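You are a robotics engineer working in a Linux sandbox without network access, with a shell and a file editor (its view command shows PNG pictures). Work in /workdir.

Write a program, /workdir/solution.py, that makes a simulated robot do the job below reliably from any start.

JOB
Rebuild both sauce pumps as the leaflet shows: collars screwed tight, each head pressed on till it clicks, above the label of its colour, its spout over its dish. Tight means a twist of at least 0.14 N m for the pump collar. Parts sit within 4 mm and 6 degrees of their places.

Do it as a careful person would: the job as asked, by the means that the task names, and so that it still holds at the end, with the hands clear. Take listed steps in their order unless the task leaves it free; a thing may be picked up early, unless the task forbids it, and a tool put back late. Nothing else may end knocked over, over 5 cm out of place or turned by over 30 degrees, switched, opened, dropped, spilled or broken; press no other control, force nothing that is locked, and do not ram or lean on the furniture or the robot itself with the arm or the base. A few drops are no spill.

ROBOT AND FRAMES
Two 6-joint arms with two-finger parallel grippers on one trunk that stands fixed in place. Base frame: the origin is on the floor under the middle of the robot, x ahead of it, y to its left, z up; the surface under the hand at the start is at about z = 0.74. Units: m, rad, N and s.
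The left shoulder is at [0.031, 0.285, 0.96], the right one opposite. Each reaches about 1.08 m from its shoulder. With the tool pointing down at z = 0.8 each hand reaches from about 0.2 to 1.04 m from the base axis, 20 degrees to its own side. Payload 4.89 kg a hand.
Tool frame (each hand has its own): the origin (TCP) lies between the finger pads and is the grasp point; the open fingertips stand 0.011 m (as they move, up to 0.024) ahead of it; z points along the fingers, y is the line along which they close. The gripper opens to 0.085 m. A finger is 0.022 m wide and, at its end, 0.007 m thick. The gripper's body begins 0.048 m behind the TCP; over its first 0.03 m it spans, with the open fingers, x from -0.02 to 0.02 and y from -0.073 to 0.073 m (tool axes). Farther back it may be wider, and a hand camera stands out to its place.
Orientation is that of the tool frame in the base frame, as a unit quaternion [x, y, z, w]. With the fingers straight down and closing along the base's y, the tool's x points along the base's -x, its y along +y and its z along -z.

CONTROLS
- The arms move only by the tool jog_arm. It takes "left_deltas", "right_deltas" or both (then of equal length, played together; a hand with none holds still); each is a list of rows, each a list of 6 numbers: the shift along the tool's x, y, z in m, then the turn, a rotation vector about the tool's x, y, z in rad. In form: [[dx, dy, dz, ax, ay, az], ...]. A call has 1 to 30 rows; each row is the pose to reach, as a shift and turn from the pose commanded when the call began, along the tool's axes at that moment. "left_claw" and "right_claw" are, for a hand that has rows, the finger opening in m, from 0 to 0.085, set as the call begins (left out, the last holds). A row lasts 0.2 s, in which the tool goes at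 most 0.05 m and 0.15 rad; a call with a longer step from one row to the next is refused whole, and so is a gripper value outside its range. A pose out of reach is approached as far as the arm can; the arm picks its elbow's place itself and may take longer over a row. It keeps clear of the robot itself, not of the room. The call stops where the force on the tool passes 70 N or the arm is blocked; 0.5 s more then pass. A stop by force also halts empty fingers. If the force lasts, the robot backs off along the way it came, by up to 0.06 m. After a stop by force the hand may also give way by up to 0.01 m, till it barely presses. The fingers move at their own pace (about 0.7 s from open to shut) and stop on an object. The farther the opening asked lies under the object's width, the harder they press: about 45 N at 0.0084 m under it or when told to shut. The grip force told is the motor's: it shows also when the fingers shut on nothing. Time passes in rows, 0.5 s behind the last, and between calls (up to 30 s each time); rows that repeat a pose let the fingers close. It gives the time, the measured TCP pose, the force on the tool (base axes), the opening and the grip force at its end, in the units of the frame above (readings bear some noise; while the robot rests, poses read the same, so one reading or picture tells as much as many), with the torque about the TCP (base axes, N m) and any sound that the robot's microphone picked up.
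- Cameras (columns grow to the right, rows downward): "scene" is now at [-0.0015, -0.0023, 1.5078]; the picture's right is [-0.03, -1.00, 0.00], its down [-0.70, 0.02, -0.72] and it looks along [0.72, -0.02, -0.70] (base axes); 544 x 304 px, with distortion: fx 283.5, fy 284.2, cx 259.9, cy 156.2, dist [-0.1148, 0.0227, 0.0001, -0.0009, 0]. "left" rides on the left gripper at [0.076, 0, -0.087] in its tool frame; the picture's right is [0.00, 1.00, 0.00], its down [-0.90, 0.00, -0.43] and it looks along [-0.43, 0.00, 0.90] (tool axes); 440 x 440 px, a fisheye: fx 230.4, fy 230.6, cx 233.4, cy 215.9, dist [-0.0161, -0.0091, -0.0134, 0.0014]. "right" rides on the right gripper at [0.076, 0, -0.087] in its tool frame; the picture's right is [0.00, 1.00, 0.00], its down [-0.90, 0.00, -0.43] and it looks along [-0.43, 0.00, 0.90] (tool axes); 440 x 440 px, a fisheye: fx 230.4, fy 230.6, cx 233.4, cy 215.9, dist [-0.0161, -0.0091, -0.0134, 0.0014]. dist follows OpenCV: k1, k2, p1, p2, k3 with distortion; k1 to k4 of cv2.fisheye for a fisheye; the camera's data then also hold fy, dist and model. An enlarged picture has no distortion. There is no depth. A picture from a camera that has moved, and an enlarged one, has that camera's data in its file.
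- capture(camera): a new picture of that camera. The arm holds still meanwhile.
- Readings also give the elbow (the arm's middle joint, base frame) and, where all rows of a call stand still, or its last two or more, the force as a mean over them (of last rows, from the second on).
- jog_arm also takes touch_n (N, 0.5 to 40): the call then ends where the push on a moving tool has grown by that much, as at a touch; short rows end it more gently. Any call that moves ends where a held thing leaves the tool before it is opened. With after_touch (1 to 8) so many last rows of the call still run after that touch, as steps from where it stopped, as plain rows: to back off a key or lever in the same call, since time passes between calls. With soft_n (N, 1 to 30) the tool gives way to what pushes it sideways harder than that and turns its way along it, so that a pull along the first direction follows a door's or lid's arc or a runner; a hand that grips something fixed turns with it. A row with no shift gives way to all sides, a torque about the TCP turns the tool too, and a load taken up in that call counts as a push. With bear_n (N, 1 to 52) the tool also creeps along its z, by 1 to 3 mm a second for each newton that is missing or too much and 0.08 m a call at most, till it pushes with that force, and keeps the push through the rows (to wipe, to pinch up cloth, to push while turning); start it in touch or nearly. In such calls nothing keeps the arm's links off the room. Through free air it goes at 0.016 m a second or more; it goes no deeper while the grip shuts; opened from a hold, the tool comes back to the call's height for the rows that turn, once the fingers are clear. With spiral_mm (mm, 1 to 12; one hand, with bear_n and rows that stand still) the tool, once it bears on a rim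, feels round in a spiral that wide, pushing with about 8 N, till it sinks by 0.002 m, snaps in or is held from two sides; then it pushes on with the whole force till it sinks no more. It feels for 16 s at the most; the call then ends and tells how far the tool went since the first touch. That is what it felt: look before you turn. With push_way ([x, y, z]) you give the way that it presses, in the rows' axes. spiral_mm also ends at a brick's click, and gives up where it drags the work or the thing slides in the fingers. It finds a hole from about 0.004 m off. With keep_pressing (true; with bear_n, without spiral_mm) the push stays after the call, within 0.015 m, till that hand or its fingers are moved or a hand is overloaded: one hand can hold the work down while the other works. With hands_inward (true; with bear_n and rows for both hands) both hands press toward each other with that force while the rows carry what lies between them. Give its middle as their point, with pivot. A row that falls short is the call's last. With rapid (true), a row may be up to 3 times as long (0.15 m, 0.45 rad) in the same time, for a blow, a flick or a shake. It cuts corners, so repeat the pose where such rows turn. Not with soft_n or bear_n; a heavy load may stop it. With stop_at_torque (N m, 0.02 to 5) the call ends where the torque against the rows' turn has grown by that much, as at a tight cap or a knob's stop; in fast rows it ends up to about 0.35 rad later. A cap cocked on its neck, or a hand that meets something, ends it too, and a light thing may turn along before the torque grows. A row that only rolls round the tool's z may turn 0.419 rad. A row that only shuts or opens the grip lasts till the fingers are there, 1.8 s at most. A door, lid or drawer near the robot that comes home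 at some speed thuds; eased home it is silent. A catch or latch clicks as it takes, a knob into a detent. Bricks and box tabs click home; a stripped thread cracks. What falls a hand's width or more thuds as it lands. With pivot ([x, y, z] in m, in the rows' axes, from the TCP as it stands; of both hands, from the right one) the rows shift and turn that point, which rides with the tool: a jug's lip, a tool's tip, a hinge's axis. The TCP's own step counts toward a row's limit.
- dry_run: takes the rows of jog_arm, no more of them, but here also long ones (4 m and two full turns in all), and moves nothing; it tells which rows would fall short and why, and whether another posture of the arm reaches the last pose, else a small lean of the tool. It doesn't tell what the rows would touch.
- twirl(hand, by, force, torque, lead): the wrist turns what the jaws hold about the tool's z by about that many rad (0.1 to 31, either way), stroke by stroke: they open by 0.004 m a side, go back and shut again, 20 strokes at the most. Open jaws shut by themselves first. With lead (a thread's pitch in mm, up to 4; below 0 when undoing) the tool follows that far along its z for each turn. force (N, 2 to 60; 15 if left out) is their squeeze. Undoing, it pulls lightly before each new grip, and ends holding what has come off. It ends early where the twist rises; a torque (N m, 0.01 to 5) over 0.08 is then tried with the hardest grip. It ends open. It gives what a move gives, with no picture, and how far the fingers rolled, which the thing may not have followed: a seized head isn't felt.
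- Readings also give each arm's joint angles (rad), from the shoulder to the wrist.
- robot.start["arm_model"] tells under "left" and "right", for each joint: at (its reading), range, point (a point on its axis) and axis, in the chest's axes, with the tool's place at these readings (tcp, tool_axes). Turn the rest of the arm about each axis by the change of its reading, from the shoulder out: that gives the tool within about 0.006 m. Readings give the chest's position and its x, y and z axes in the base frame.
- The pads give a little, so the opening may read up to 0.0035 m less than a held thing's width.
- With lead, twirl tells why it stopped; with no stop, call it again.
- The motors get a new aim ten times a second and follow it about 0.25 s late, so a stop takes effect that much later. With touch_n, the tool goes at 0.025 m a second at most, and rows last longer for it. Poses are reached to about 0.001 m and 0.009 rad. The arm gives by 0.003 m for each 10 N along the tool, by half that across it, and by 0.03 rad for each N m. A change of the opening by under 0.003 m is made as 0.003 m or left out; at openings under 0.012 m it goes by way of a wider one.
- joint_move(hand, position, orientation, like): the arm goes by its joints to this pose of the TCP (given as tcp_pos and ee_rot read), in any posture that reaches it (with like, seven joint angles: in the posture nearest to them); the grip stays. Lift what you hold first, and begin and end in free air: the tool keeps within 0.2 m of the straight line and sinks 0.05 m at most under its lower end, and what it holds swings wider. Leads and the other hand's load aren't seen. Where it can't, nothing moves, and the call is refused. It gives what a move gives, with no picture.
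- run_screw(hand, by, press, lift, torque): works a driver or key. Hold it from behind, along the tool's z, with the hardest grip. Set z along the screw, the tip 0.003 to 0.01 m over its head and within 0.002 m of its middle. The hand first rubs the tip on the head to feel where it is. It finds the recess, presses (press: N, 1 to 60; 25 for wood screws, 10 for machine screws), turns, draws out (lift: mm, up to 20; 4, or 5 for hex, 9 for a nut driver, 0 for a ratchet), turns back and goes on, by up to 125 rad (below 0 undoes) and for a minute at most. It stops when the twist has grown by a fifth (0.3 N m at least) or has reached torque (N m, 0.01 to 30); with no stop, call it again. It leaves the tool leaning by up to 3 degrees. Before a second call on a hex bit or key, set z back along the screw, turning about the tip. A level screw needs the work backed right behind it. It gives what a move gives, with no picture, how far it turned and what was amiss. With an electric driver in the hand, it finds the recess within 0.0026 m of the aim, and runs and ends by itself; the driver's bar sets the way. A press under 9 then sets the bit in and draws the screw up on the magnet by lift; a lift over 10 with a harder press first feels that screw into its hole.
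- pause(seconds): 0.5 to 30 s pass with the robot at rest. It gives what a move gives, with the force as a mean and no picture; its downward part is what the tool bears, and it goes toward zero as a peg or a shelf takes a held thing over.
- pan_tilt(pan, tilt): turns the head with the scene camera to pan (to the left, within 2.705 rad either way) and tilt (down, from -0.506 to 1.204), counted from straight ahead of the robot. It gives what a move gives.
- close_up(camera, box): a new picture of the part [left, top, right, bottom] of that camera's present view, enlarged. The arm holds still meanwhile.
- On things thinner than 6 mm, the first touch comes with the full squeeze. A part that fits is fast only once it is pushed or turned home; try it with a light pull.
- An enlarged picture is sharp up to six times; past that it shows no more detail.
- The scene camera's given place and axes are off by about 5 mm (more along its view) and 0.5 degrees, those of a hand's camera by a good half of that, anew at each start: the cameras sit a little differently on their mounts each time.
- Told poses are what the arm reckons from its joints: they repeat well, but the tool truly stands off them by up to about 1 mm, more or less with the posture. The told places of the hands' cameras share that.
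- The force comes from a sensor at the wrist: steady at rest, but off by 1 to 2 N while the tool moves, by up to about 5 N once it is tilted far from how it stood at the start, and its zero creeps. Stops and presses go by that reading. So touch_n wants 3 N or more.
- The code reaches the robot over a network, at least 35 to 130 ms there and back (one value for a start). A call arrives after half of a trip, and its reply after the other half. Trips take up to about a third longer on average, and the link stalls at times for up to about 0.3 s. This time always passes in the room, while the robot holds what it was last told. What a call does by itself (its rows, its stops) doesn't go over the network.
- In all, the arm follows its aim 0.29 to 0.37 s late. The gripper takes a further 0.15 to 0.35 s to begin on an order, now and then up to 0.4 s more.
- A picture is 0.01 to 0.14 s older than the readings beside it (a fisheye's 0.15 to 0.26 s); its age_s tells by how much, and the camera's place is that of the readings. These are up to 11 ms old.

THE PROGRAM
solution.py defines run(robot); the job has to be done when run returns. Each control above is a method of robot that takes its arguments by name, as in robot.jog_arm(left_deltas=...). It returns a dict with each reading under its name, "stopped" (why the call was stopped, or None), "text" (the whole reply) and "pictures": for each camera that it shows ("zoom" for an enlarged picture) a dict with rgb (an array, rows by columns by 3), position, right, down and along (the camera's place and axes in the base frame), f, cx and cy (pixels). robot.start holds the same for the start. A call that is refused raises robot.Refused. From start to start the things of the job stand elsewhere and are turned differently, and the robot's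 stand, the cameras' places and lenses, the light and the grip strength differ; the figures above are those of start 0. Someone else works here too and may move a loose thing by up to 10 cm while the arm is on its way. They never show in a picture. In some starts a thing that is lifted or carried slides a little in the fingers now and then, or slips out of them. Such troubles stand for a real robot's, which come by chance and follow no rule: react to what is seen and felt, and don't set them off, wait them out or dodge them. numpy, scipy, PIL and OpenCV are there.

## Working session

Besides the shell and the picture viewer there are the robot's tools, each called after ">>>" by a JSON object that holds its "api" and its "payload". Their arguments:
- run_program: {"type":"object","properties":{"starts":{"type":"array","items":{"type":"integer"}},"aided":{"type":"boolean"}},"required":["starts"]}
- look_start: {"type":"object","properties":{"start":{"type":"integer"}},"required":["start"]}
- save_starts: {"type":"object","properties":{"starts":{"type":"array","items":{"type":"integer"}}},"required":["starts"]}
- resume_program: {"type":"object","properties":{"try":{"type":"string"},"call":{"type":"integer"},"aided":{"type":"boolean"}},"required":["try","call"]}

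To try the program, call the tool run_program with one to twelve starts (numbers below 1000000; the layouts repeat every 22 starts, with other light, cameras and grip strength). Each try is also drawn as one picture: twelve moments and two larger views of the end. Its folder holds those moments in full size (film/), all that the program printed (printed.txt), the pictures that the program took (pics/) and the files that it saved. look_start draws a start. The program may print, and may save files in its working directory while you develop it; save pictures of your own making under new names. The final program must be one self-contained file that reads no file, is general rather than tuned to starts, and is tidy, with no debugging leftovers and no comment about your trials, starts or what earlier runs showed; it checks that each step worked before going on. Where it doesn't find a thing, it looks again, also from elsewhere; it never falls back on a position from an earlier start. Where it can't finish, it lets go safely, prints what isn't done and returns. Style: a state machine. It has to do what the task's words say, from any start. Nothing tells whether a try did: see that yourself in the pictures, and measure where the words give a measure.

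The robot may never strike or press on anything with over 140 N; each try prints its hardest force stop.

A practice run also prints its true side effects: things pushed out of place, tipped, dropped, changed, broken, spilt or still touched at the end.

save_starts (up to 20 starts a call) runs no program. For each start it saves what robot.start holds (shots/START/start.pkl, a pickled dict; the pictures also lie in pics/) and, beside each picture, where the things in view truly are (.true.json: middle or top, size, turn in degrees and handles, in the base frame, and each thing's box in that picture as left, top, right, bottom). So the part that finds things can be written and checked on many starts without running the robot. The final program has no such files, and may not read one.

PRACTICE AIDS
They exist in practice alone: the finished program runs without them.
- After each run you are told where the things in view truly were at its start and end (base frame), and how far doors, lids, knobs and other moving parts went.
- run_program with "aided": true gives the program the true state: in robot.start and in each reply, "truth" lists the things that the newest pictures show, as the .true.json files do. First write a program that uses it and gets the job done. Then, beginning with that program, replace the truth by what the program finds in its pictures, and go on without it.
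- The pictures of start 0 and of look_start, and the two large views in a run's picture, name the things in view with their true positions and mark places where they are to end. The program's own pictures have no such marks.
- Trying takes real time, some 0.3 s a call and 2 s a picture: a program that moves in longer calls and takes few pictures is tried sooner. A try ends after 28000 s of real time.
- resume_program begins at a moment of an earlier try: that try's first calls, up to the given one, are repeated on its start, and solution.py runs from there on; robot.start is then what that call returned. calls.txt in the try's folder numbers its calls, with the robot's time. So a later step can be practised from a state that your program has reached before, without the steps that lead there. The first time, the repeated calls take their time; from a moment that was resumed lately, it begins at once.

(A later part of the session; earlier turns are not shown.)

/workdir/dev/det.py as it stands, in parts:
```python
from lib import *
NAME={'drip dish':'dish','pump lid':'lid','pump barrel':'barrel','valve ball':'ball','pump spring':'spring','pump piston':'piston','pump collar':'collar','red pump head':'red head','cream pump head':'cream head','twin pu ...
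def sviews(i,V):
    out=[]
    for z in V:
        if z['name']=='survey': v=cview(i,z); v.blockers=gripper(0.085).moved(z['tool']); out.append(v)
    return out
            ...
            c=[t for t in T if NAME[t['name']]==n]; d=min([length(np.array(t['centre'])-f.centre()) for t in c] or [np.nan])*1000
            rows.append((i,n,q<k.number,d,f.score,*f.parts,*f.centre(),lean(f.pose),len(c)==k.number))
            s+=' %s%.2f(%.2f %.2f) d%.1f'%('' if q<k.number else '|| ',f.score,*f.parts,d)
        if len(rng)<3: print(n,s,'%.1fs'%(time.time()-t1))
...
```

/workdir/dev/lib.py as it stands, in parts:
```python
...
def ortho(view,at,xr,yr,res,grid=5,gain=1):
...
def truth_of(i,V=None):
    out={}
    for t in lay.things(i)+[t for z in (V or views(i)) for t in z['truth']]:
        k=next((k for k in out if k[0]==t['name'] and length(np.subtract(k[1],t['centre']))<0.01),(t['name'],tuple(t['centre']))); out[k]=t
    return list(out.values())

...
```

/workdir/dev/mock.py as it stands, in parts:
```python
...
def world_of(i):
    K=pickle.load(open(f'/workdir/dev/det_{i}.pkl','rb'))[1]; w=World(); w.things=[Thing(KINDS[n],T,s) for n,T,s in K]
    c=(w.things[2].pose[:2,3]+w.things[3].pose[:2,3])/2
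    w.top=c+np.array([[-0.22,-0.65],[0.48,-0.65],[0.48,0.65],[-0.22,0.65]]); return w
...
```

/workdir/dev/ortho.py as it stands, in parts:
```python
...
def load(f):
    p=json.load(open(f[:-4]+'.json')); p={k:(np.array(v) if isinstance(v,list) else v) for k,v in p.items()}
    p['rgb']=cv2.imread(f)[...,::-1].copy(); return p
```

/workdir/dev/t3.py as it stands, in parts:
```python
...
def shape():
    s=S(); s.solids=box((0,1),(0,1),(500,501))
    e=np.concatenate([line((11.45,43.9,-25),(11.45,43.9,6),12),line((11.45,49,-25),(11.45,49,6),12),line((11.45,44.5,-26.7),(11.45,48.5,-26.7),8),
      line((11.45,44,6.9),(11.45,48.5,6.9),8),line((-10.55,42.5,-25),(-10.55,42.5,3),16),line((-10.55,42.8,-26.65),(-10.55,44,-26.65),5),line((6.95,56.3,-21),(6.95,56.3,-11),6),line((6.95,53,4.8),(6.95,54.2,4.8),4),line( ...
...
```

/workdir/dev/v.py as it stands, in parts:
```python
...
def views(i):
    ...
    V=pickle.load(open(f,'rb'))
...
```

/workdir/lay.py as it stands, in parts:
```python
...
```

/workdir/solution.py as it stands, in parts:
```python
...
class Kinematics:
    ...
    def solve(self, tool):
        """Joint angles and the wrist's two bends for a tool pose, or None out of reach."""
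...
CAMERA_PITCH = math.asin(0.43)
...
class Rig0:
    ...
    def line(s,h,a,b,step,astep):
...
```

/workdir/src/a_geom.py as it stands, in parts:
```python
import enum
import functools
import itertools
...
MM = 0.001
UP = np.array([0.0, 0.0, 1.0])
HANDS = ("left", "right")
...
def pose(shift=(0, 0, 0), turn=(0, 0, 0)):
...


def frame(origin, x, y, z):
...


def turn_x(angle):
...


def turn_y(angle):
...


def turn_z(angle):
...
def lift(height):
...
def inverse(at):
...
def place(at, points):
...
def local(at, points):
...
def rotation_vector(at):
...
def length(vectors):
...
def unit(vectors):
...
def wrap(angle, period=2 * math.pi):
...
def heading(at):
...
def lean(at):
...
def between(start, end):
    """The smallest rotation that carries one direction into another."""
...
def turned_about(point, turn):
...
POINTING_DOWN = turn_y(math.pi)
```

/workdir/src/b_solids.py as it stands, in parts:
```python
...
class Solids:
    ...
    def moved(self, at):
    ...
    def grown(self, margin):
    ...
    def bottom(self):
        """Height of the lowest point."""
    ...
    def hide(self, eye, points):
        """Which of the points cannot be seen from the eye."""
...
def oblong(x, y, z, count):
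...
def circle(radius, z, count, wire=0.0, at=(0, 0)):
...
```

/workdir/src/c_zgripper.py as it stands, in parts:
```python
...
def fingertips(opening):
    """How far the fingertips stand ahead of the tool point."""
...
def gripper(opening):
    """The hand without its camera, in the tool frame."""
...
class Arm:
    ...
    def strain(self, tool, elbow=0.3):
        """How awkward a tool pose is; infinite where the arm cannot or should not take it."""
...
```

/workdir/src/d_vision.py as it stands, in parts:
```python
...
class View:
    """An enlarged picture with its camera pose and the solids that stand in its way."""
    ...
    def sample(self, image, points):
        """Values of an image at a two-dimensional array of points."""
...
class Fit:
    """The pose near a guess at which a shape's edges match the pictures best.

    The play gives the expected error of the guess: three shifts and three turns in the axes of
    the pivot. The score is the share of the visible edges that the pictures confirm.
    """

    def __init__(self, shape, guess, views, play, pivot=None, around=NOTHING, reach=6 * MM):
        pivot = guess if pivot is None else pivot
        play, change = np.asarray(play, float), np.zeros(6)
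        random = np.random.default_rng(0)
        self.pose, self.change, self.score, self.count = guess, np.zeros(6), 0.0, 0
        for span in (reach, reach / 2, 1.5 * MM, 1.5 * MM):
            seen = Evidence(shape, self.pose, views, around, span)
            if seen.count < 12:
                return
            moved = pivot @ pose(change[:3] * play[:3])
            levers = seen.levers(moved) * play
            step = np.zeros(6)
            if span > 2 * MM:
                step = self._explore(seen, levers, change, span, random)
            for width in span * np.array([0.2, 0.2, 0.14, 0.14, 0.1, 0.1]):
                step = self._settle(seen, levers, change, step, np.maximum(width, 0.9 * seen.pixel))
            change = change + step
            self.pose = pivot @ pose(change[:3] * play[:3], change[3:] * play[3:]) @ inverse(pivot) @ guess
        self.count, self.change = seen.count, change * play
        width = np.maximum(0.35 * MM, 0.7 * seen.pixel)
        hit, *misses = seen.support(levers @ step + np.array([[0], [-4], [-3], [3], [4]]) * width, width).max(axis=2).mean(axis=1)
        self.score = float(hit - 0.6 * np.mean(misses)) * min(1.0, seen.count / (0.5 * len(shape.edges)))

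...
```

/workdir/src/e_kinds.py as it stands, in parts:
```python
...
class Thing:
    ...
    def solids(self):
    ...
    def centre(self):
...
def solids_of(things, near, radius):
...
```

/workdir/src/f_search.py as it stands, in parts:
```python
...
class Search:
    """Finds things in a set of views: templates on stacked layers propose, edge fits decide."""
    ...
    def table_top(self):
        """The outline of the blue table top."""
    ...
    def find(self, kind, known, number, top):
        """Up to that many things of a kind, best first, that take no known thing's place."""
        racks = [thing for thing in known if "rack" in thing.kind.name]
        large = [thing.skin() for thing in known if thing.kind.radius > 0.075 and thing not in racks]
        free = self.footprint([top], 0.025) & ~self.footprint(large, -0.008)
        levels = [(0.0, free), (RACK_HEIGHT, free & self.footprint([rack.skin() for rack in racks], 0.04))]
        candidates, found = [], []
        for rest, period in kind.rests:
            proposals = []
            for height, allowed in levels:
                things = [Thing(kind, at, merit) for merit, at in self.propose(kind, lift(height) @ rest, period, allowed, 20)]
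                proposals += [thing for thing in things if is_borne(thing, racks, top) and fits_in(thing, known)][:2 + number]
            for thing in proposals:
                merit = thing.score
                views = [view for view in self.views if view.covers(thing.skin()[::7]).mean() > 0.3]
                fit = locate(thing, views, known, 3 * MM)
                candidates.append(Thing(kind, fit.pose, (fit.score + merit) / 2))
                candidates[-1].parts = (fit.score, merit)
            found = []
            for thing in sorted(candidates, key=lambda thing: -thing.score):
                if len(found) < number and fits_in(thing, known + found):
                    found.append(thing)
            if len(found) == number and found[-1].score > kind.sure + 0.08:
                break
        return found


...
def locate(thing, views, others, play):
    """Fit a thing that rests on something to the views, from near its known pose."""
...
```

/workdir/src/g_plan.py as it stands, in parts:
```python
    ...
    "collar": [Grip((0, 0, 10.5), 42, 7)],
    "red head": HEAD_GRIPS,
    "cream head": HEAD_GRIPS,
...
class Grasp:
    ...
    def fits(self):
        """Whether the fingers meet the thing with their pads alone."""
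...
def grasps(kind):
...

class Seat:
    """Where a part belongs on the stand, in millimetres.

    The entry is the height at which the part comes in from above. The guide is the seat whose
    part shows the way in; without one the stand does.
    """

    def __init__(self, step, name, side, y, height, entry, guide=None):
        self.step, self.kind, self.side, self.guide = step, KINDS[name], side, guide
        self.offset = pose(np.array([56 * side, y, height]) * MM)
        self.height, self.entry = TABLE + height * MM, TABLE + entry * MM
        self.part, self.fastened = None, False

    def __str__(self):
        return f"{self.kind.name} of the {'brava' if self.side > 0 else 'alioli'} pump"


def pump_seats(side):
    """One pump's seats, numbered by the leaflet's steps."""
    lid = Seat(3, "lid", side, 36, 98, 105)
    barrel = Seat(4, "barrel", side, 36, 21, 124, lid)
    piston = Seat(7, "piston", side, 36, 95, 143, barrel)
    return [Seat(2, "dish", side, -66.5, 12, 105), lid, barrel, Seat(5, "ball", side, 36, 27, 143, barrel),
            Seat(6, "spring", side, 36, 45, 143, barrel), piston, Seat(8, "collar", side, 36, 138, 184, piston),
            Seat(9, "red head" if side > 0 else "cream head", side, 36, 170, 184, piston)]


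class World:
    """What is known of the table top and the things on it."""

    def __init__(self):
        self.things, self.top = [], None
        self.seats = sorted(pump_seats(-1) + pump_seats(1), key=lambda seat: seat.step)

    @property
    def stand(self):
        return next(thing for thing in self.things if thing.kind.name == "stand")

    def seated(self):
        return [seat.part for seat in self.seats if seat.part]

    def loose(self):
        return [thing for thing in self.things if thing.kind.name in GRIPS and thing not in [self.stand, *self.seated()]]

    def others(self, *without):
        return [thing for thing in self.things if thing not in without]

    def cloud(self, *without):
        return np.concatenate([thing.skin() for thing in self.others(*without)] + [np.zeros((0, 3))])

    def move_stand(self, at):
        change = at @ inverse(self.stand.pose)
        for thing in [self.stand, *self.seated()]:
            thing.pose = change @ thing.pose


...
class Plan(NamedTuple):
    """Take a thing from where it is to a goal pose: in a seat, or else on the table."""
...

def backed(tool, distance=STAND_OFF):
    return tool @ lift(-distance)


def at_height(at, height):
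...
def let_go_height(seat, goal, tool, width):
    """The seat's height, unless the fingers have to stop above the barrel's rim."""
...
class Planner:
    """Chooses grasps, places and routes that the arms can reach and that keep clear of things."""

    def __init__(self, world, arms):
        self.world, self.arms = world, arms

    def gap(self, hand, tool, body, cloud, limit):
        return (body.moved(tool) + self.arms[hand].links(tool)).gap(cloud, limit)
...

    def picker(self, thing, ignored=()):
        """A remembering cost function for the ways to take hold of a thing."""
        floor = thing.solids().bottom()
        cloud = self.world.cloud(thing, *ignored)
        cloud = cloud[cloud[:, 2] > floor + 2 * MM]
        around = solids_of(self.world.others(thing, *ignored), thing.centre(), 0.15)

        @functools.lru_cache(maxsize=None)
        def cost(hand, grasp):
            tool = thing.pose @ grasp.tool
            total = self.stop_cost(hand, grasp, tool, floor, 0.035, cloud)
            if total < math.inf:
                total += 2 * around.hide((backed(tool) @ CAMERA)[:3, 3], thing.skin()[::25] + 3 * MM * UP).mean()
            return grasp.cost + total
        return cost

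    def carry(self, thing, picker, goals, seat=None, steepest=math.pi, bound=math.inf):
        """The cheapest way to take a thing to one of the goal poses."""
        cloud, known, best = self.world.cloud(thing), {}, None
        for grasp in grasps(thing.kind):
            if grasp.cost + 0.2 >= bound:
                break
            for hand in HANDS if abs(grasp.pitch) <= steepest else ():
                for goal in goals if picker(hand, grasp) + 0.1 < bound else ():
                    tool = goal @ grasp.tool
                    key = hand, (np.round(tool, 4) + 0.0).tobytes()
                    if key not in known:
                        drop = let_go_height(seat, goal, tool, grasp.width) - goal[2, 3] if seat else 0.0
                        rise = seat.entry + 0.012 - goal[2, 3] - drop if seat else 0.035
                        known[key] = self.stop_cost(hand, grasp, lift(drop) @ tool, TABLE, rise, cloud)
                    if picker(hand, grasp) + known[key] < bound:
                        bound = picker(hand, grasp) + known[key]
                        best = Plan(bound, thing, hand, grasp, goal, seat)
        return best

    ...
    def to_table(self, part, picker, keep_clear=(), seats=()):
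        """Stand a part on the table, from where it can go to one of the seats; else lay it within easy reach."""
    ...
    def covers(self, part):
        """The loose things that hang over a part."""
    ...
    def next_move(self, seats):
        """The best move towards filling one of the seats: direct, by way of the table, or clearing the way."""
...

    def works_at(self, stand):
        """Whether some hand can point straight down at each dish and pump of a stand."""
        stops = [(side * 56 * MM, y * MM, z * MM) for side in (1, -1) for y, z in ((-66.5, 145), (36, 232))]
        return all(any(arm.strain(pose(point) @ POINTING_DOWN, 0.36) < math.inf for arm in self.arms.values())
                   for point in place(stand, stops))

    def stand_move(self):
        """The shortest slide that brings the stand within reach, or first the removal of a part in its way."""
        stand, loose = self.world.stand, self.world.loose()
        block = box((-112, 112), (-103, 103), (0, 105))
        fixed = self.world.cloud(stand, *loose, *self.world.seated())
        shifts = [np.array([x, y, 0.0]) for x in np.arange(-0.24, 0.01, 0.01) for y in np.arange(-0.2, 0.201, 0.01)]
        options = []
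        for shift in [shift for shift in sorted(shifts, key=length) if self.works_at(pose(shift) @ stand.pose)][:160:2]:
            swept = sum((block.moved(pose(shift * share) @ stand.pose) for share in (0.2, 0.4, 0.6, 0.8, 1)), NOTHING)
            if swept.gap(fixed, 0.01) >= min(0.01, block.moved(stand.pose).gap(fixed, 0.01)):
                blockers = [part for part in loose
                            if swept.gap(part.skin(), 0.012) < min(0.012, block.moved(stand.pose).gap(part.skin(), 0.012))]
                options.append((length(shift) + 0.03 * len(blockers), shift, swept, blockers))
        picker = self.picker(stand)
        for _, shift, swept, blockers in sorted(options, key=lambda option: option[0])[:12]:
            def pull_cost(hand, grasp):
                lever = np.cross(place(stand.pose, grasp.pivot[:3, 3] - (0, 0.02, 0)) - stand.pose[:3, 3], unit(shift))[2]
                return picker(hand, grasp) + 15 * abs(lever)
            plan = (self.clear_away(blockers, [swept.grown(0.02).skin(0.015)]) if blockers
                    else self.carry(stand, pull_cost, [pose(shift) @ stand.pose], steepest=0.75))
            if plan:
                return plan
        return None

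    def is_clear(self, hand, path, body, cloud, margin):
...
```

```bash
cd /workdir
cat > /tmp/a.py <<'E'
import sys; sys.path.insert(0,'/workdir/dev')
from mock import *
for i in range(20):
    w=world_of(i)
    print(i,[(t.kind.name,round(math.degrees(lean(t.pose))),round(t.score,2)) for t in w.things if lean(t.pose)>0.15])
import lay
print([t for t in truth_of(6) if 'head' in t['name']])
print(list(pickle.load(open('/workdir/shots/0/start.pkl','rb')).keys()))
st=pickle.load(open('/workdir/shots/0/start.pkl','rb'))
print({k:(v if k!='rgb' else v.shape) for k,v in st['pictures']['left'].items()})
print(st['text'])
E
OMP_NUM_THREADS=1 python3 /tmp/a.py; cat dev/t3.py | tail -30; cat runs/007_start1/calls.txt | head -30
```

```text
0 []
1 []
2 [('spring', 90, 0.43)]
3 []
4 []
5 [('piston', 94, 0.45)]
6 [('cream head', 74, 0.55)]
7 [('spring', 90, 0.41)]
8 []
9 []
10 [('piston', 94, 0.49)]
11 [('spring', 90, 0.41)]
12 []
13 [('spring', 90, 0.48)]
14 []
15 [('spring', 90, 0.44)]
16 []
17 []
18 []
19 []
[{'name': 'cream pump head', 'centre': [0.621, 0.399, 0.753], 'size': [0.04, 0.124, 0.046], 'yaw': -85.0, 'tilt': 75, 'foot_top_z': [0.723, 0.784]}]
['stopped', 'text', 'time_s', 'left_tcp_pos', 'left_ee_rot', 'left_contact_force', 'left_wrist_torque', 'left_grip_width', 'left_gripper_force', 'left_joint angles', 'left_elbow', 'right_tcp_pos', 'right_ee_rot', 'right_contact_force', 'right_wrist_torque', 'right_grip_width', 'right_gripper_force', 'right_joint angles', 'right_elbow', 'chest position', 'chest axes', 'head pan, tilt', 'pictures', 'arm_model']
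{'position': array([0.45, 0.18, 1.17]), 'right': array([ 0.,  1., -0.]), 'down': array([ 0.9 , -0.  ,  0.43]), 'along': array([ 0.43, -0.  , -0.9 ]), 'f': 230.4, 'cx': 233.4, 'cy': 215.9, 'fy': 230.6, 'dist': array([-0.02, -0.01, -0.01,  0.  ]), 'model': 'fisheye', 'age_s': 0.16, 'rgb': (440, 440, 3)}
time_s: 0.0
left_tcp_pos: [0.5296, 0.1829, 1.082]
left_ee_rot: [0.001, 1.0, 0.0, -0.001]
left_contact_force: [0.0, 0.0, 0.0]
left_wrist_torque: [0.0, 0.0, 0.0]
left_grip_width: 0.0851
left_gripper_force: 0.1
left_joint angles: [0.209, 0.051, 0.0, 1.676, 1.724, 1.569, 0.208]
left_elbow: [0.0799, 0.4089, 1.3839]
right_tcp_pos: [0.6088, -0.2769, 1.0617]
right_ee_rot: [0.0, 1.0, 0.0, 0.0]
right_contact_force: [0.0, 0.0, 0.0]
right_wrist_torque: [0.0, 0.0, 0.0]
right_grip_width: 0.0851
right_gripper_force: 0.0
right_joint angles: [0.017, 0.157, 0.0, 1.607, 1.766, 1.571, 0.017]
right_elbow: [0.126, -0.412, 1.3801]
chest position: [-0.0001, 0.0, 0.9601]
chest axes: [[1.0, -0.0004, 0.0], [0.0004, 1.0, 0.0], [0.0, 0.0, 1.0]]
head pan, tilt: [-0.028, 0.77]
from lib import *
class S: pass
def shape():
    s=S(); s.solids=box((0,1),(0,1),(500,501))
    e=np.concatenate([line((11.45,43.9,-25),(11.45,43.9,6),12),line((11.45,49,-25),(11.45,49,6),12),line((11.45,44.5,-26.7),(11.45,48.5,-26.7),8),
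      line((11.45,44,6.9),(11.45,48.5,6.9),8),line((-10.55,42.5,-25),(-10.55,42.5,3),16),line((-10.55,42.8,-26.65),(-10.55,44,-26.65),5),line((6.95,56.3,-21),(6.95,56.3,-11),6),line((6.95,53,4.8),(6.95,54.2,4.8),4),line((6.95,45,-26.65),(6.95,48,-26.65),5)])
    s.edges=np.concatenate([e,e*[1,-1,1,1,-1,1,1]]); return s
D=[]
for i in range(20):
  V=views(i)
  for h in HANDS:
    D.append((i,h,mount_of(V,h),[z for z in V if z['name'] in('fingerL','fingerR') and z['hand']==h]))
sh=shape(); C={}
for rot in (.005,.04,.015):
  out=[]
  for i,h,M,Z in D:
    vs=[View(z,M) for z in Z]
    f=Fit(sh,np.eye(4),vs,[3*MM,3*MM,4*MM,.005,.005,.005],pivot=M,reach=10*MM)
    f=Fit(sh,f.pose,vs,[3*MM,3*MM,4*MM,rot,rot,rot],reach=1.5*MM)
    Mf=inverse(f.pose)@M; Mr=M@E_of(i,h); d=inverse(Mr)@Mf; e=inverse(M)@Mf
    errs=[place(Mf@inverse(Mr),p)-p for p in (np.array([0,0,0.]),np.array([0,0,0.08]),np.array([0.05,0,0.3]))]
    out.append(np.r_[np.concatenate(errs)*1000,rotation_vector(d)*1000,f.score,rotation_vector(e)*1000]); C[i,h]=np.r_[e[:3,3],rotation_vector(e)]*1000
  out=np.array(out); print(rot,'mean',out.mean(0)); print('sd  ',out.std(0))
pickle.dump(C,open('calibf.pkl','wb'))
1 2.7 s jog_arm
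2 5.2 s jog_arm
3 7.1 s jog_arm
4 8.7 s jog_arm
5 10.8 s jog_arm
6 12.8 s jog_arm
7 14.3 s jog_arm
8 16.1 s jog_arm
9 17.2 s jog_arm
10 18.8 s jog_arm
11 20.1 s jog_arm
12 22.0 s jog_arm
13 24.3 s jog_arm
14 26.1 s jog_arm
15 27.6 s jog_arm
16 29.5 s jog_arm
17 31.5 s jog_arm
18 34.4 s jog_arm
19 35.7 s jog_arm
20 36.8 s jog_arm
21 38.8 s jog_arm
22 40.1 s jog_arm
23 41.4 s jog_arm
24 41.6 s close_up
25 45.7 s jog_arm
26 47.0 s jog_arm
27 48.6 s jog_arm
28 50.1 s jog_arm
29 51.4 s jog_arm
30 53.4 s jog_arm
```

```bash
cd /workdir && df -h . | tail -1 && cat dev/v.py && cat > /tmp/a.py <<'E'
import sys; sys.path.insert(0,'/workdir/dev')
from mock import *
from det import sviews
ims=[]
for i in (0,3,5,8,12,17):
    w=world_of(i); V=sviews(i,views(i)); st=w.stand.pose
    face=st@pose((0,-0.031,0))@turn_x(math.pi/2)
    best=max(V,key=lambda v: v.covers(place(face,[(x,0.06,0) for x in (-.1,-.05,0,.05,.1)])).mean()*unit(local(face,v.eye))[2])
    ims.append(ortho(best,face,(-115,115),(0,110),0.45,grid=10)); print(i,math.degrees(heading(st)),unit(local(face,best.eye)))
im=np.vstack([np.hstack(ims[k:k+2]) for k in (0,2,4)]); cv2.imwrite('/workdir/pics/m.png',im[...,::-1])
print([round(math.degrees(heading(world_of(i).stand.pose))) for i in range(20)])
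E
OMP_NUM_THREADS=1 python3 /tmp/a.py; grep -h -i -B1 -A3 "twist\|rolled" runs/00[78]_start1/printed.txt | cut -c1-400 | head -40
```

```text
/dev/vda        252G  2.6G   79G   4% /
import pickle,glob,numpy as np,cv2,sys
def views(i):
    f=glob.glob(f'/workdir/runs/01[01]_start{i}/views.pkl')[0]
    V=pickle.load(open(f,'rb'))
    for z in V:
        for k in ('position','right','down','along'): z[k]=np.array(z[k],float)
    return V
def save(ims,name='/workdir/pics/m.png',cols=None,size=None):
    cols=cols or len(ims)
    if size: ims=[cv2.resize(np.ascontiguousarray(i),(size,int(size*i.shape[0]/i.shape[1])),interpolation=cv2.INTER_AREA if size<i.shape[1] else cv2.INTER_CUBIC) for i in ims]
    h=max(i.shape[0] for i in ims); w=max(i.shape[1] for i in ims)
    W=np.zeros((h*((len(ims)+cols-1)//cols),w*cols,3),np.uint8)
    for j,i in enumerate(ims): W[(j//cols)*h:(j//cols)*h+i.shape[0],(j%cols)*w:(j%cols)*w+i.shape[1]]=i
    cv2.imwrite(name,W[...,::-1])
0 84.68574259786236 [ 0.8   0.48 -0.37]
3 -82.02175189476472 [-0.06  0.9   0.44]
5 -96.79892933951483 [-0.04  0.9   0.43]
8 -82.02246686106619 [-0.12  0.96  0.25]
12 4.342119810561582 [-0.29  0.89  0.35]
17 -93.4558610000815 [-0.24  0.85  0.46]
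[85, -85, 85, -82, -80, -97, -95, -88, -82, 90, 95, -90, 4, 95, 20, -10, 171, -93, -173, -155]
     pump collar [0.0563 0.0386 0.146 ] -172.0 0 {'foot_top_z': [0.878, 0.895]}
twirl 186.4 [0.8442, -0.1932, 0.8986] [-1.1, 0.2, 1.1] [-0.05, -0.18, -0.01] 0.0616 0.1 None ['fingers rolled: 12.008', 'strokes: 5']
     twin pump stand [0.    0.    0.052] -85.0 0 {'foot_top_z': [0.74, 0.845]}
     drip dish [ 0.057  -0.0648  0.02  ] -24.0 0 {'foot_top_z': [0.752, 0.769]}
     pump lid [0.0552 0.0377 0.111 ] 94.0 0 {'foot_top_z': [0.838, 0.864]}
--
     pump collar [0.0552 0.0377 0.141 ] -137.0 0 {'foot_top_z': [0.872, 0.889]}
twirl 223.2 [0.8438, -0.1935, 0.8978] [-1.1, 0.0, 1.4] [-0.01, -0.18, -0.03] 0.0616 0.0 the twist at the wrist rose to the torque asked for ['fingers rolled: 3.683', 'strokes: 4', 'stopped: the twist at the wrist rose to the torque asked for']
     twin pump stand [0.    0.    0.052] -85.0 0 {'foot_top_z': [0.74, 0.845]}
     drip dish [ 0.057  -0.0648  0.02  ] -24.0 0 {'foot_top_z': [0.752, 0.769]}
     pump lid [0.0561 0.0366 0.111 ] 94.0 0 {'foot_top_z': [0.838, 0.864]}
```

View /workdir/pics/m.png

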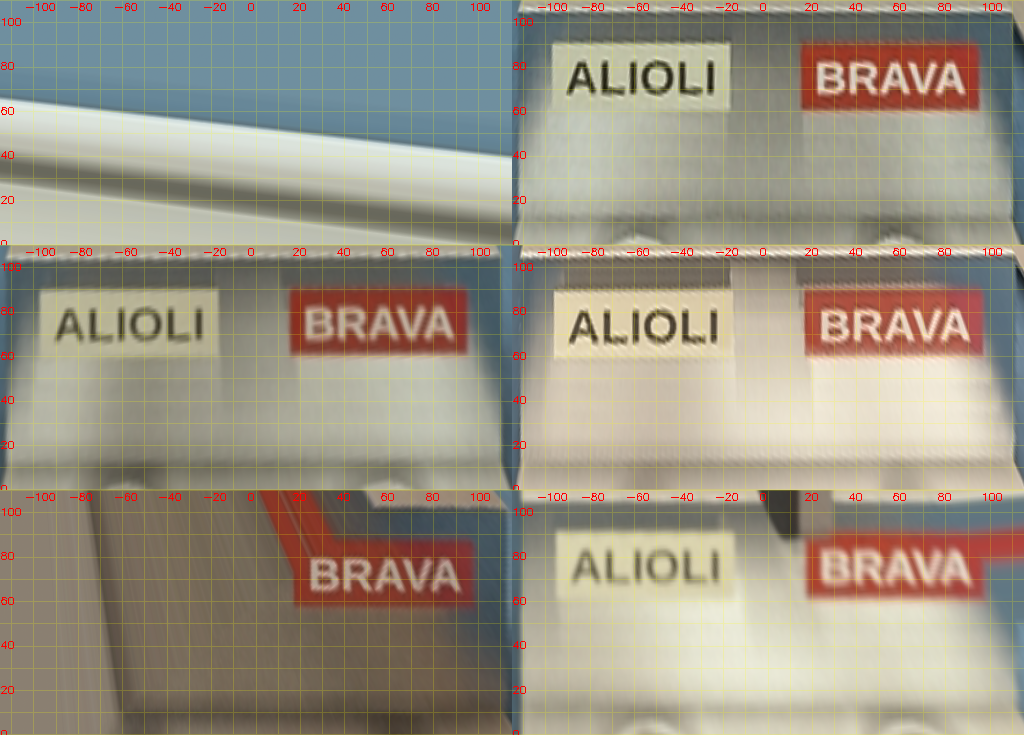

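```bash
cd /workdir && git init -q 2>/dev/null; cat > .gitignore <<'E'
runs
shots
pics
start*
*.pkl
__pycache__
E
git add -A >/dev/null 2>&1; git commit -qm "perception and planner" 2>&1 | tail -1
python3 - <<'E'
import re
def sub(f,a,b):
    s=open(f).read(); assert a in s,(f,a); open(f,'w').write(s.replace(a,b))
sub('src/d_vision.py','''    the pivot. The score is the share of the visible edges that the pictures confirm.
''','''    the pivot. The match is the share of the visible edges that the pictures confirm; the score
    is the same, but lower where little of the shape is in view.
''')
sub('src/d_vision.py','self.pose, self.change, self.score, self.count = guess, np.zeros(6), 0.0, 0','self.pose, self.match, self.score, self.count = guess, 0.0, 0.0, 0')
sub('src/d_vision.py','self.count, self.change = seen.count, change * play\n','self.count = seen.count\n')
sub('src/d_vision.py','''        self.score = float(hit - 0.6 * np.mean(misses)) * min(1.0, seen.count / (0.5 * len(shape.edges)))''','''        self.match = float(hit - 0.6 * np.mean(misses)) * min(1.0, seen.count / 30)
        self.score = self.match * min(1.0, seen.count / (0.5 * len(shape.edges)))''')
sub('src/f_search.py','''                merit = thing.score
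                views = [view for view in self.views if view.covers(thing.skin()[::7]).mean() > 0.3]
                fit = locate(thing, views, known, 3 * MM)
                candidates.append(Thing(kind, fit.pose, (fit.score + merit) / 2))
                candidates[-1].parts = (fit.score, merit)
''','''                views = [view for view in self.views if view.covers(thing.skin()[::7]).mean() > 0.3]
                fit = locate(thing, views, known, 3 * MM)
                candidates.append(Thing(kind, fit.pose, (fit.score + thing.score) / 2))
''')
sub('dev/det.py',"f.score,*f.parts,*f.centre()","f.score,0,0,*f.centre()")
sub('dev/det.py',"f.score,*f.parts,d)","f.score,0,0,d)")
sub('src/a_geom.py','import enum\n','import copy\nimport enum\n')

f='src/g_plan.py'
s=open(f).read()
a=s.index('class Seat:'); b=s.index('class World:')
s=s[:a]+'''class Seat:
    """Where a part belongs on the stand; heights are given in millimetres over the table.

    The part comes in from above at the entry and rests at the height; one that is screwed or
    pressed on goes down further, to its home. The guide is the seat whose part shows the way
    in. Without one the stand does.
    """

    def __init__(self, step, name, side, y, entry, height, home=None, guide=None):
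        self.step, self.kind, self.side, self.guide = step, KINDS[name], side, guide
        self.offset = pose(np.array([56 * side, y, height]) * MM)
        self.entry, self.height, self.home = (TABLE + level * MM for level in (entry, height, home or height))
        self.part, self.done = None, False

    def __str__(self):
        return f"{self.kind.name} of the {'right' if self.side > 0 else 'left'} pump"


def pump_seats(side):
    """One pump's seats, numbered by the leaflet's steps. The head's colour waits for the label."""
    lid = Seat(3, "lid", side, 36, 105, 98)
    barrel = Seat(4, "barrel", side, 36, 124, 21, guide=lid)
    piston = Seat(7, "piston", side, 36, 143, 95, guide=barrel)
    return [Seat(2, "dish", side, -66.5, 105, 12), lid, barrel, Seat(5, "ball", side, 36, 143, 27, guide=barrel),
            Seat(6, "spring", side, 36, 143, 45, guide=barrel), piston, Seat(8, "collar", side, 36, 184, 138, 130, piston),
            Seat(9, "cream head", side, 36, 184, 177.5, 170, piston)]


'''+s[b:]
open(f,'w').write(s)
sub(f,'''    def __init__(self, world, arms):
        self.world, self.arms = world, arms
''','''    def __init__(self, world, arms):
        self.world, self.arms = world, arms
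        self.failures = Counter()
''')
sub(f,'''    def picker(self, thing, ignored=()):
        """A remembering cost function for the ways to take hold of a thing."""
        floor = thing.solids().bottom()
        cloud = self.world.cloud(thing, *ignored)
        cloud = cloud[cloud[:, 2] > floor + 2 * MM]
        around = solids_of(self.world.others(thing, *ignored), thing.centre(), 0.15)
''','''    def picker(self, thing):
        """The ways to take hold of a thing where it is."""
        floor = thing.solids().bottom()
        cloud = self.world.cloud(thing)
        cloud = cloud[cloud[:, 2] > floor + 2 * MM]
        around = solids_of(self.world.others(thing), thing.centre(), 0.15)
''')
sub(f,'''            return grasp.cost + total
        return cost
''','''            return grasp.cost + total + 0.5 * self.failures[hand, grasp]
        return Picker(grasps(thing.kind), cost)
''')
sub(f,'''        for grasp in grasps(thing.kind):
            if grasp.cost + 0.2 >= bound:''','''        for grasp in picker.grasps:
            if grasp.cost + 0.2 >= bound:''')
s=open(f).read()
s=s.replace('picker(hand, grasp)','picker.cost(hand, grasp)').replace('self.carry(stand, pull_cost, ','self.carry(stand, Picker(picker.grasps, pull_cost), ')
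s=s.replace('''def backed(tool''','''class Picker(NamedTuple):
    """The grasps on offer, cheapest first, and what each costs for a hand."""
    grasps: list
    cost: object


def backed(tool''')
s=s.replace('''    def works_at(self, stand):''','''    def fastening(self, seat):
        """The easiest grasp from straight above on a part that sits in its seat."""
        picker = self.picker(seat.part)
        plans = [Plan(picker.cost(hand, grasp), seat.part, hand, grasp, seat.part.pose, seat)
                 for grasp in picker.grasps if grasp.pitch == 0 for hand in HANDS]
        return min((plan for plan in plans if plan.cost < math.inf), key=lambda plan: plan.cost, default=None)

    def viewpoint(self, hand, eye, target):
        """The easiest tool pose that brings a hand's camera to the eye and the target into its view."""
        cloud, best = self.world.cloud(), None
        for spin, ahead in itertools.product(np.arange(24) * FULL / 24, (0.0, 0.2, 0.4)):
            tool = pose(eye) @ between(UP, target - eye) @ turn_z(spin) @ turn_x(-ahead) @ inverse(hand.mount)
            cost = hand.arm.strain(tool) + 2 * (1 + tool[2, 2]) + 0.1 * length(rotation_vector(inverse(hand.tool) @ tool))
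            if cost < (best[0] if best else math.inf) and self.is_clear(hand.name, [tool], hand.body(), cloud, 0.012):
                best = cost, tool
        return best and best[1]

    def works_at(self, stand):''')
open(f,'w').write(s)
E
cat > src/h_rig.py <<'E'
# ---------------------------------------------------------------------------------------------
# Moving and looking
# ---------------------------------------------------------------------------------------------

class Trouble(Exception):
    """A step did not work out."""


class Hand:
    """One arm with its gripper and camera. The load is what it holds, in the tool frame."""

    def __init__(self, robot, name):
        self.robot, self.name, self.side = robot, name, 1 if name == "left" else -1
        self.arm = Arm(robot.start["arm_model"][name], np.array(robot.start["chest position"]))
        self.lens = robot.start["pictures"][name]
        self.read(robot.start)
        self.mount = inverse(self.tool) @ camera_pose(self.lens)
        self.told_mounts = [self.mount]
        self.load = NOTHING

    def read(self, reply):
        self.tool = pose(reply[f"{self.name}_tcp_pos"], Rotation.from_quat(reply[f"{self.name}_ee_rot"]).as_rotvec())
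        self.force = np.array(reply[f"{self.name}_contact_force"])
        self.width = reply[f"{self.name}_grip_width"]

    def fingers(self):
        return gripper(round(max(self.width, 0.0), 3))

    def body(self):
        return self.fingers() + CAMERA_BODY + self.load

    def is_at(self, goal):
        error = inverse(self.tool) @ goal
        return length(error[:3, 3]) < 4 * MM and length(rotation_vector(error)) < 0.03

    def path(self, corners, step=0.044, turn=0.135):
        """Rows through the corners, which are repeated so that the arm does not cut them."""
        poses = []
        for start, goal in zip([self.tool, *corners], corners):
            poses += self.arm.line(start, goal, step, turn) + [goal]
        return poses

    def move(self, *corners):
        """Move through free air."""
        for way in (corners, corners[-1:]):
            stopped = jog({self: self.path(way) + [way[-1]]})["stopped"]
            if stopped:
                raise Trouble(f"the {self.name} arm was stopped: {stopped}")
            if self.is_at(corners[-1]):
                return
        raise Trouble(f"the {self.name} arm fell short of its goal")

    def feel(self, *corners, force=6.0):
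        """Move slowly; True if something is touched on the way."""
        return bool(jog({self: self.path(corners, 0.01, 0.05)}, touch_n=force)["stopped"])

    def set_opening(self, opening):
        return jog({self: [self.tool]}, **{f"{self.name}_claw": min(opening, WIDE_OPEN)})

    def picture(self, points, margin):
        """An enlarged picture of the points with a margin round them."""
        seen = local(self.tool @ self.mount, points)
        angles = np.arctan2(length(seen[:, :2]), seen[:, 2])[:, None] * unit(seen[:, :2])
        pixels = np.clip(self.lens["f"] * angles + (self.lens["cx"], self.lens["cy"]), 0, 440)
        half = np.ptp(pixels, axis=0).max() / 2 + self.lens["f"] * math.atan(margin / length(seen).mean())
        half = min(max(half, 37), 170)
        middle = np.clip((pixels.min(axis=0) + pixels.max(axis=0)) / 2, half, 440 - half)
        picture = self.robot.close_up(camera=self.name, box=[*(middle - half).tolist(), *(middle + half).tolist()])["pictures"]["zoom"]
        self.told_mounts.append(inverse(self.tool) @ camera_pose(picture))
        self.tool = camera_pose(picture) @ inverse(np.mean(self.told_mounts, axis=0))
        return picture

    def look(self, points, margin=10 * MM):
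        picture = self.picture(points, margin)
        return View(picture, self.tool @ self.mount, self.fingers().moved(self.tool))


def camera_pose(picture):
    at = frame(picture["position"], picture["right"], picture["down"], picture["along"])
    return pose(at[:3, 3], rotation_vector(at))


def jog(paths, **options):
    """Take each hand through its list of poses, until the lists end or the robot stops."""
    count = max(len(path) for path in paths.values())
    for first in range(0, count, 30):
        rows = {}
        for hand, path in paths.items():
            steps = [inverse(hand.tool) @ at for at in (path + path[-1:] * count)[first:min(count, first + 30)]]
            rows[f"{hand.name}_deltas"] = [[*step[:3, 3].tolist(), *rotation_vector(step).tolist()] for step in steps]
        reply = hand.robot.jog_arm(**rows, **options)
        for hand in paths:
            hand.read(reply)
        if reply["stopped"]:
            break
    return reply


def park_pose(hand):
    return pose((0.45, 0.62 * hand.side, 1.12)) @ POINTING_DOWN


def survey_stops(hand, round_number):
    """Points on the table and the tool poses that look at them; each round uses other places."""
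    dx, dy = 0.03 * math.sin(2.2 * round_number), 0.05 * math.sin(1.3 * round_number)
    across = np.array([0.27, 0.09, -0.09, -0.27]) + 0.35 * hand.side + dy
    stops = []
    for x, distance, slant, row in ((0.69, 0.39, 0.175, across), (0.99, 0.44, 0.52, across[::-1])):
        for y in row:
            target = np.array([x + dx, y, TABLE])
            tool = turn_y(CAMERA_PITCH - slant - 0.26) @ POINTING_DOWN
            eye = target + distance * np.array([-math.sin(slant), 0, math.cos(slant)])
            stops.append((target, pose(eye - place(tool, CAMERA[:3, 3])) @ tool))
    return stops
E
cat > src/i_job.py <<'E'
# ---------------------------------------------------------------------------------------------
# The job
# ---------------------------------------------------------------------------------------------

State = enum.Enum("State", "CALIBRATE SURVEY CHOOSE READ_LABELS APPROACH GRIP SLIDE CARRY AIM INSERT RELEASE "
                           "INSPECT TIGHTEN TURN PRESS RECOVER FINISH DONE")

GOOD_MATCH = 0.2
HOVER = 0.012
COLLAR_TORQUE = 0.22
THREAD_PITCH_MM = 3.0
PRESS_FORCE = 52.0
MOST_TROUBLES = 12
MOUTHS = {"stand": (0.0, 0.13), "lid": (10.8 * MM, 0.085), "barrel": (122 * MM, 0.04), "piston": (89.3 * MM, 0.05)}
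LABEL = oblong((-36, 36), (-11, 11), 0, 8)[:, :3]


class Job:
    """The state machine. Each state is a method that does one step and names the next state."""

    def __init__(self, robot):
        self.robot = robot
        self.hands = {name: Hand(robot, name) for name in HANDS}
        self.world = World()
        self.planner = Planner(self.world, {name: hand.arm for name, hand in self.hands.items()})
        self.plan, self.holding, self.sights = None, False, []
        self.calibrated, self.labels_read = False, False
        self.rounds, self.troubles, self.tries = 0, 0, Counter()

    def run(self):
        state = State.CALIBRATE
        while state is not State.DONE:
            try:
                state = getattr(self, state.name.lower())()
            except (Trouble, self.robot.Refused) as trouble:
                print(f"{state.name.lower()}: {trouble}")
                self.troubles += 1
                state = State.DONE if state is State.FINISH else State.RECOVER if self.troubles < MOST_TROUBLES else State.FINISH
        missing = [str(seat) for seat in self.world.seats if not seat.done]
        print("Not done: " + ", ".join(missing) if missing else "Both pumps are rebuilt.")

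    # Helpers

    @property
    def hand(self):
        return self.hands[self.plan.hand]

    def again(self, state, limit, reason):
        """Repeat a state, unless that has been done too often for the present plan."""
        self.tries[state] += 1
        if self.tries[state] > limit:
            raise Trouble(reason)
        return state

    def cloud(self):
        return self.world.cloud(*[self.plan.thing] if self.holding else [])

    def route(self, hand, goal):
        corners = self.planner.route(hand.name, hand.tool, goal, hand.body(), self.cloud())
        if corners is None:
            raise Trouble(f"the {hand.name} hand has no free way")
        hand.move(*corners)

    def park(self, hand):
        if not hand.is_at(park_pose(hand)):
            self.route(hand, park_pose(hand))

    def travel(self, hand, goal):
        for other in self.hands.values():
            if other is not hand:
                self.park(other)
        self.route(hand, goal)

    def sweep(self, stop):
        """Bring both hands to one of the survey's stops and tell the points that they look at."""
        stops = {hand: survey_stops(hand, self.rounds)[stop] for hand in self.hands.values()}
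        stopped = jog({hand: hand.path([tool], 0.07, 0.25) for hand, (_, tool) in stops.items()}, rapid=True)["stopped"]
        if stopped:
            raise Trouble(f"the arms were stopped: {stopped}")
        return [(hand, target) for hand, (target, _) in stops.items()]

    def look_from(self, eye, target, points, hands):
        """A picture from a given place, by the first of the hands that gets there."""
        for hand in hands:
            tool = self.planner.viewpoint(hand, eye, target)
            if tool is not None:
                self.travel(hand, tool)
                return hand.look(points)
        return None

    def find_again(self, thing, play=4 * MM):
        """Fit a thing from where the hand is, and from other places if it does not show well."""
        hand, skin = self.hand, thing.skin()
        near = skin[length(skin - hand.tool[:3, 3]) < 0.16]
        views = [hand.look(near if len(near) else skin)]
        fit = locate(thing, views, self.world.things, play)
        towards = unit((hand.arm.base - thing.centre()) * (1, 1, 0))
        for bearing in (0.8, -0.8):
            if fit.match < GOOD_MATCH:
                eye = thing.centre() + place(turn_z(bearing), towards) * 0.08 + UP * (0.2 + thing.kind.radius)
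                view = self.look_from(eye, thing.centre(), skin, [hand])
                fit = locate(thing, [view], self.world.things, 1.5 * play) if view else fit
        if fit.match < GOOD_MATCH:
            raise Trouble(f"the {thing.kind.name} is not where it was")
        return fit.pose

    def take_grasp(self, grasp):
        self.plan = self.plan._replace(grasp=grasp)
        self.hand.load = self.plan.thing.shape.solids.moved(inverse(grasp.tool))

    def held_pose(self):
        return self.hand.tool @ inverse(self.plan.grasp.tool)

    def check_grip(self):
        if not -5 * MM < self.hand.width - self.plan.grasp.width < 4 * MM:
            raise Trouble(f"the {self.plan.thing.kind.name} is not in the fingers")

    def let_go(self):
        reply = self.hand.set_opening(self.plan.grasp.opening)
        self.hand.load, self.holding = NOTHING, False
        return reply

    def hover(self):
        """The tool pose that holds the part just above its goal."""
        plan = self.plan
        return at_height(plan.goal, (plan.seat.entry if plan.seat else plan.goal[2, 3] + 0.01) + HOVER) @ plan.grasp.tool

    def guide(self):
        """The thing that shows the way into the seat, the pose of its mouth, and how much of it to look at."""
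        seat = self.plan.seat
        thing = seat.guide.part if seat.guide else self.world.stand
        height, span = MOUTHS[thing.kind.name]
        return thing, thing.pose @ (lift(height) if seat.guide else seat.offset), span

    def sight_pose(self):
        """A pose near the hover from which the camera sees much of the guide, past the part in the hand."""
        hand, (thing, mouth, span) = self.hand, self.guide()
        points = place(thing.pose, thing.shape.edges[:, :3])
        points = points[length(points - mouth[:3, 3]) < span] + MM * UP
        fixed = solids_of(self.world.others(self.plan.thing), mouth[:3, 3], span).grown(-MM)
        hover, cloud, options = self.hover(), self.cloud(), []
        for x, y, z in itertools.product((-0.06, -0.03, 0, 0.03, 0.06), (-0.06, -0.03, 0, 0.03, 0.06), (0.01, 0.04)):
            tool = pose((x, y, z)) @ hover
            camera = tool @ hand.mount
            shown = ~(fixed + (hand.fingers() + hand.load).moved(tool).grown(2 * MM)).hide(camera[:3, 3], points)
            shown &= unit(local(camera, points))[:, 2] > 0.75
            used = sum(length(view.eye - camera[:3, 3]) < 0.035 for view in self.sights)
            options.append((2 * length((x, y, z)) + used - shown.mean(), tool, points[shown]))
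        for _, tool, shown in sorted(options, key=lambda option: option[0]):
            if len(shown) and self.planner.is_clear(hand.name, [tool], hand.body(), cloud, 8 * MM):
                return tool, shown
        raise Trouble(f"there is no view of the {thing.kind.name}")

    def measure_grasp(self, view):
        """Fit the part in the fingers, where it can slide along the pads and swing between them."""
        hand, grasp, kind = self.hand, self.plan.grasp, self.plan.thing.kind
        pivot = hand.tool @ lift(fingertips(grasp.width) - 8 * MM)
        spin = 0.008 if kind.period == ROUND or kind.name == "lid" else 0.04
        for play, swing in ((2.5 * MM, 0.05), (6 * MM, 0.2)):
            fit = Fit(kind.shape, self.held_pose(), [view], (play, 0.4 * MM, play, 0.008, swing, spin), pivot, reach=2.5 * play)
            if fit.match >= GOOD_MATCH:
                grasp = copy.copy(grasp)
                grasp.tool = inverse(fit.pose) @ hand.tool
                return self.take_grasp(grasp)
        raise Trouble(f"the {kind.name} cannot be made out in the fingers")

    def measure_guide(self):
        """Fit the guide to the sights taken and set the goal over its mouth; False if it does not show."""
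        thing, mouth, span = self.guide()
        around = solids_of(self.world.others(thing, self.plan.thing), mouth[:3, 3], span)
        sway = 0.003 if thing.kind.radius > 0.075 else 0.03
        spin = 0.0 if thing.kind.period == ROUND else 0.03
        fit = Fit(thing.shape, thing.pose, self.sights, (2.5 * MM, 2.5 * MM, MM, sway, sway, spin), mouth, around)
        if fit.match < GOOD_MATCH:
            return False
        if thing is self.world.stand:
            self.world.move_stand(fit.pose)
        thing.pose = fit.pose
        plan, mouth = self.plan, self.guide()[1]
        keyed = thing if plan.thing.kind.name == "barrel" else self.world.stand
        twist = wrap(heading(keyed.pose) - heading(plan.goal), plan.thing.kind.period) if plan.thing.kind.period else 0.0
        self.plan = plan._replace(goal=pose((*mouth[:2, 3], plan.seat.height)) @ turn_z(heading(plan.goal) + twist))
        return True

    # States

    def calibrate(self):
        """Find each camera's true place on its hand from the edges of the open fingers."""
        views = {hand: [] for hand in self.hands.values()}
        for stop in (1, 0):
            for hand, _ in self.sweep(stop):
                if hand.width < WIDE_OPEN - MM:
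                    hand.set_opening(WIDE_OPEN)
                for side in (1, -1):
                    views[hand].append(View(hand.picture(place(hand.tool, PAD_EDGES[:, :3] * (1, side, 1)), 0.015), hand.mount))
        self.rounds += 1
        for hand in views:
            rough = Fit(OPEN_PADS, np.eye(4), views[hand], (3 * MM, 3 * MM, 4 * MM, 0.005, 0.005, 0.005), hand.mount, reach=10 * MM)
            fine = Fit(OPEN_PADS, rough.pose, views[hand], (3 * MM, 3 * MM, 4 * MM, 0.015, 0.015, 0.015), reach=1.5 * MM)
            if fine.match < GOOD_MATCH:
                raise Trouble(f"the {hand.name} camera does not show its fingers well")
            hand.mount = inverse(fine.pose) @ hand.mount
        self.calibrated, self.rounds = True, 0
        return State.SURVEY

    def survey(self):
        """Look over the whole table and find all that is not yet in its seat."""
        world = self.world
        for hand in self.hands.values() if world.things else ():
            self.park(hand)
        views = [hand.look(target[None], 0.185) for stop in range(8) for hand, target in self.sweep(stop)]
        self.rounds += 1
        search = Search(views, (0.5, -0.78), (1.3, 0.78))
        world.top = search.table_top()
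        known = []
        if world.seated():
            fit = locate(world.stand, views, world.things, 3 * MM)
            found = [fit] if fit.match >= GOOD_MATCH else search.find(KINDS["stand"], [], 1, world.top)
            if not found:
                raise Trouble("the stand is not to be seen")
            world.move_stand(found[0].pose)
            known = [world.stand, *world.seated()]
        for kind in KINDS.values():
            number = kind.number - sum(thing.kind is kind for thing in known)
            known += search.find(kind, known, number, world.top) if number else []
        if not any(thing.kind.name == "stand" for thing in known):
            raise Trouble("the stand is not to be seen")
        world.things = known
        return State.CHOOSE

    def choose(self):
        """Decide on the next move, in the order of the leaflet."""
        world, planner = self.world, self.planner
        waiting = [seat for seat in world.seats if not seat.done]
        if not waiting:
            return State.FINISH
        waiting = [seat for seat in waiting if seat.step == waiting[0].step]
        loose = [seat for seat in waiting if seat.part]
        if not planner.works_at(world.stand.pose) and not world.seated():
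            self.plan = planner.stand_move()
        elif not self.labels_read:
            return State.READ_LABELS
        else:
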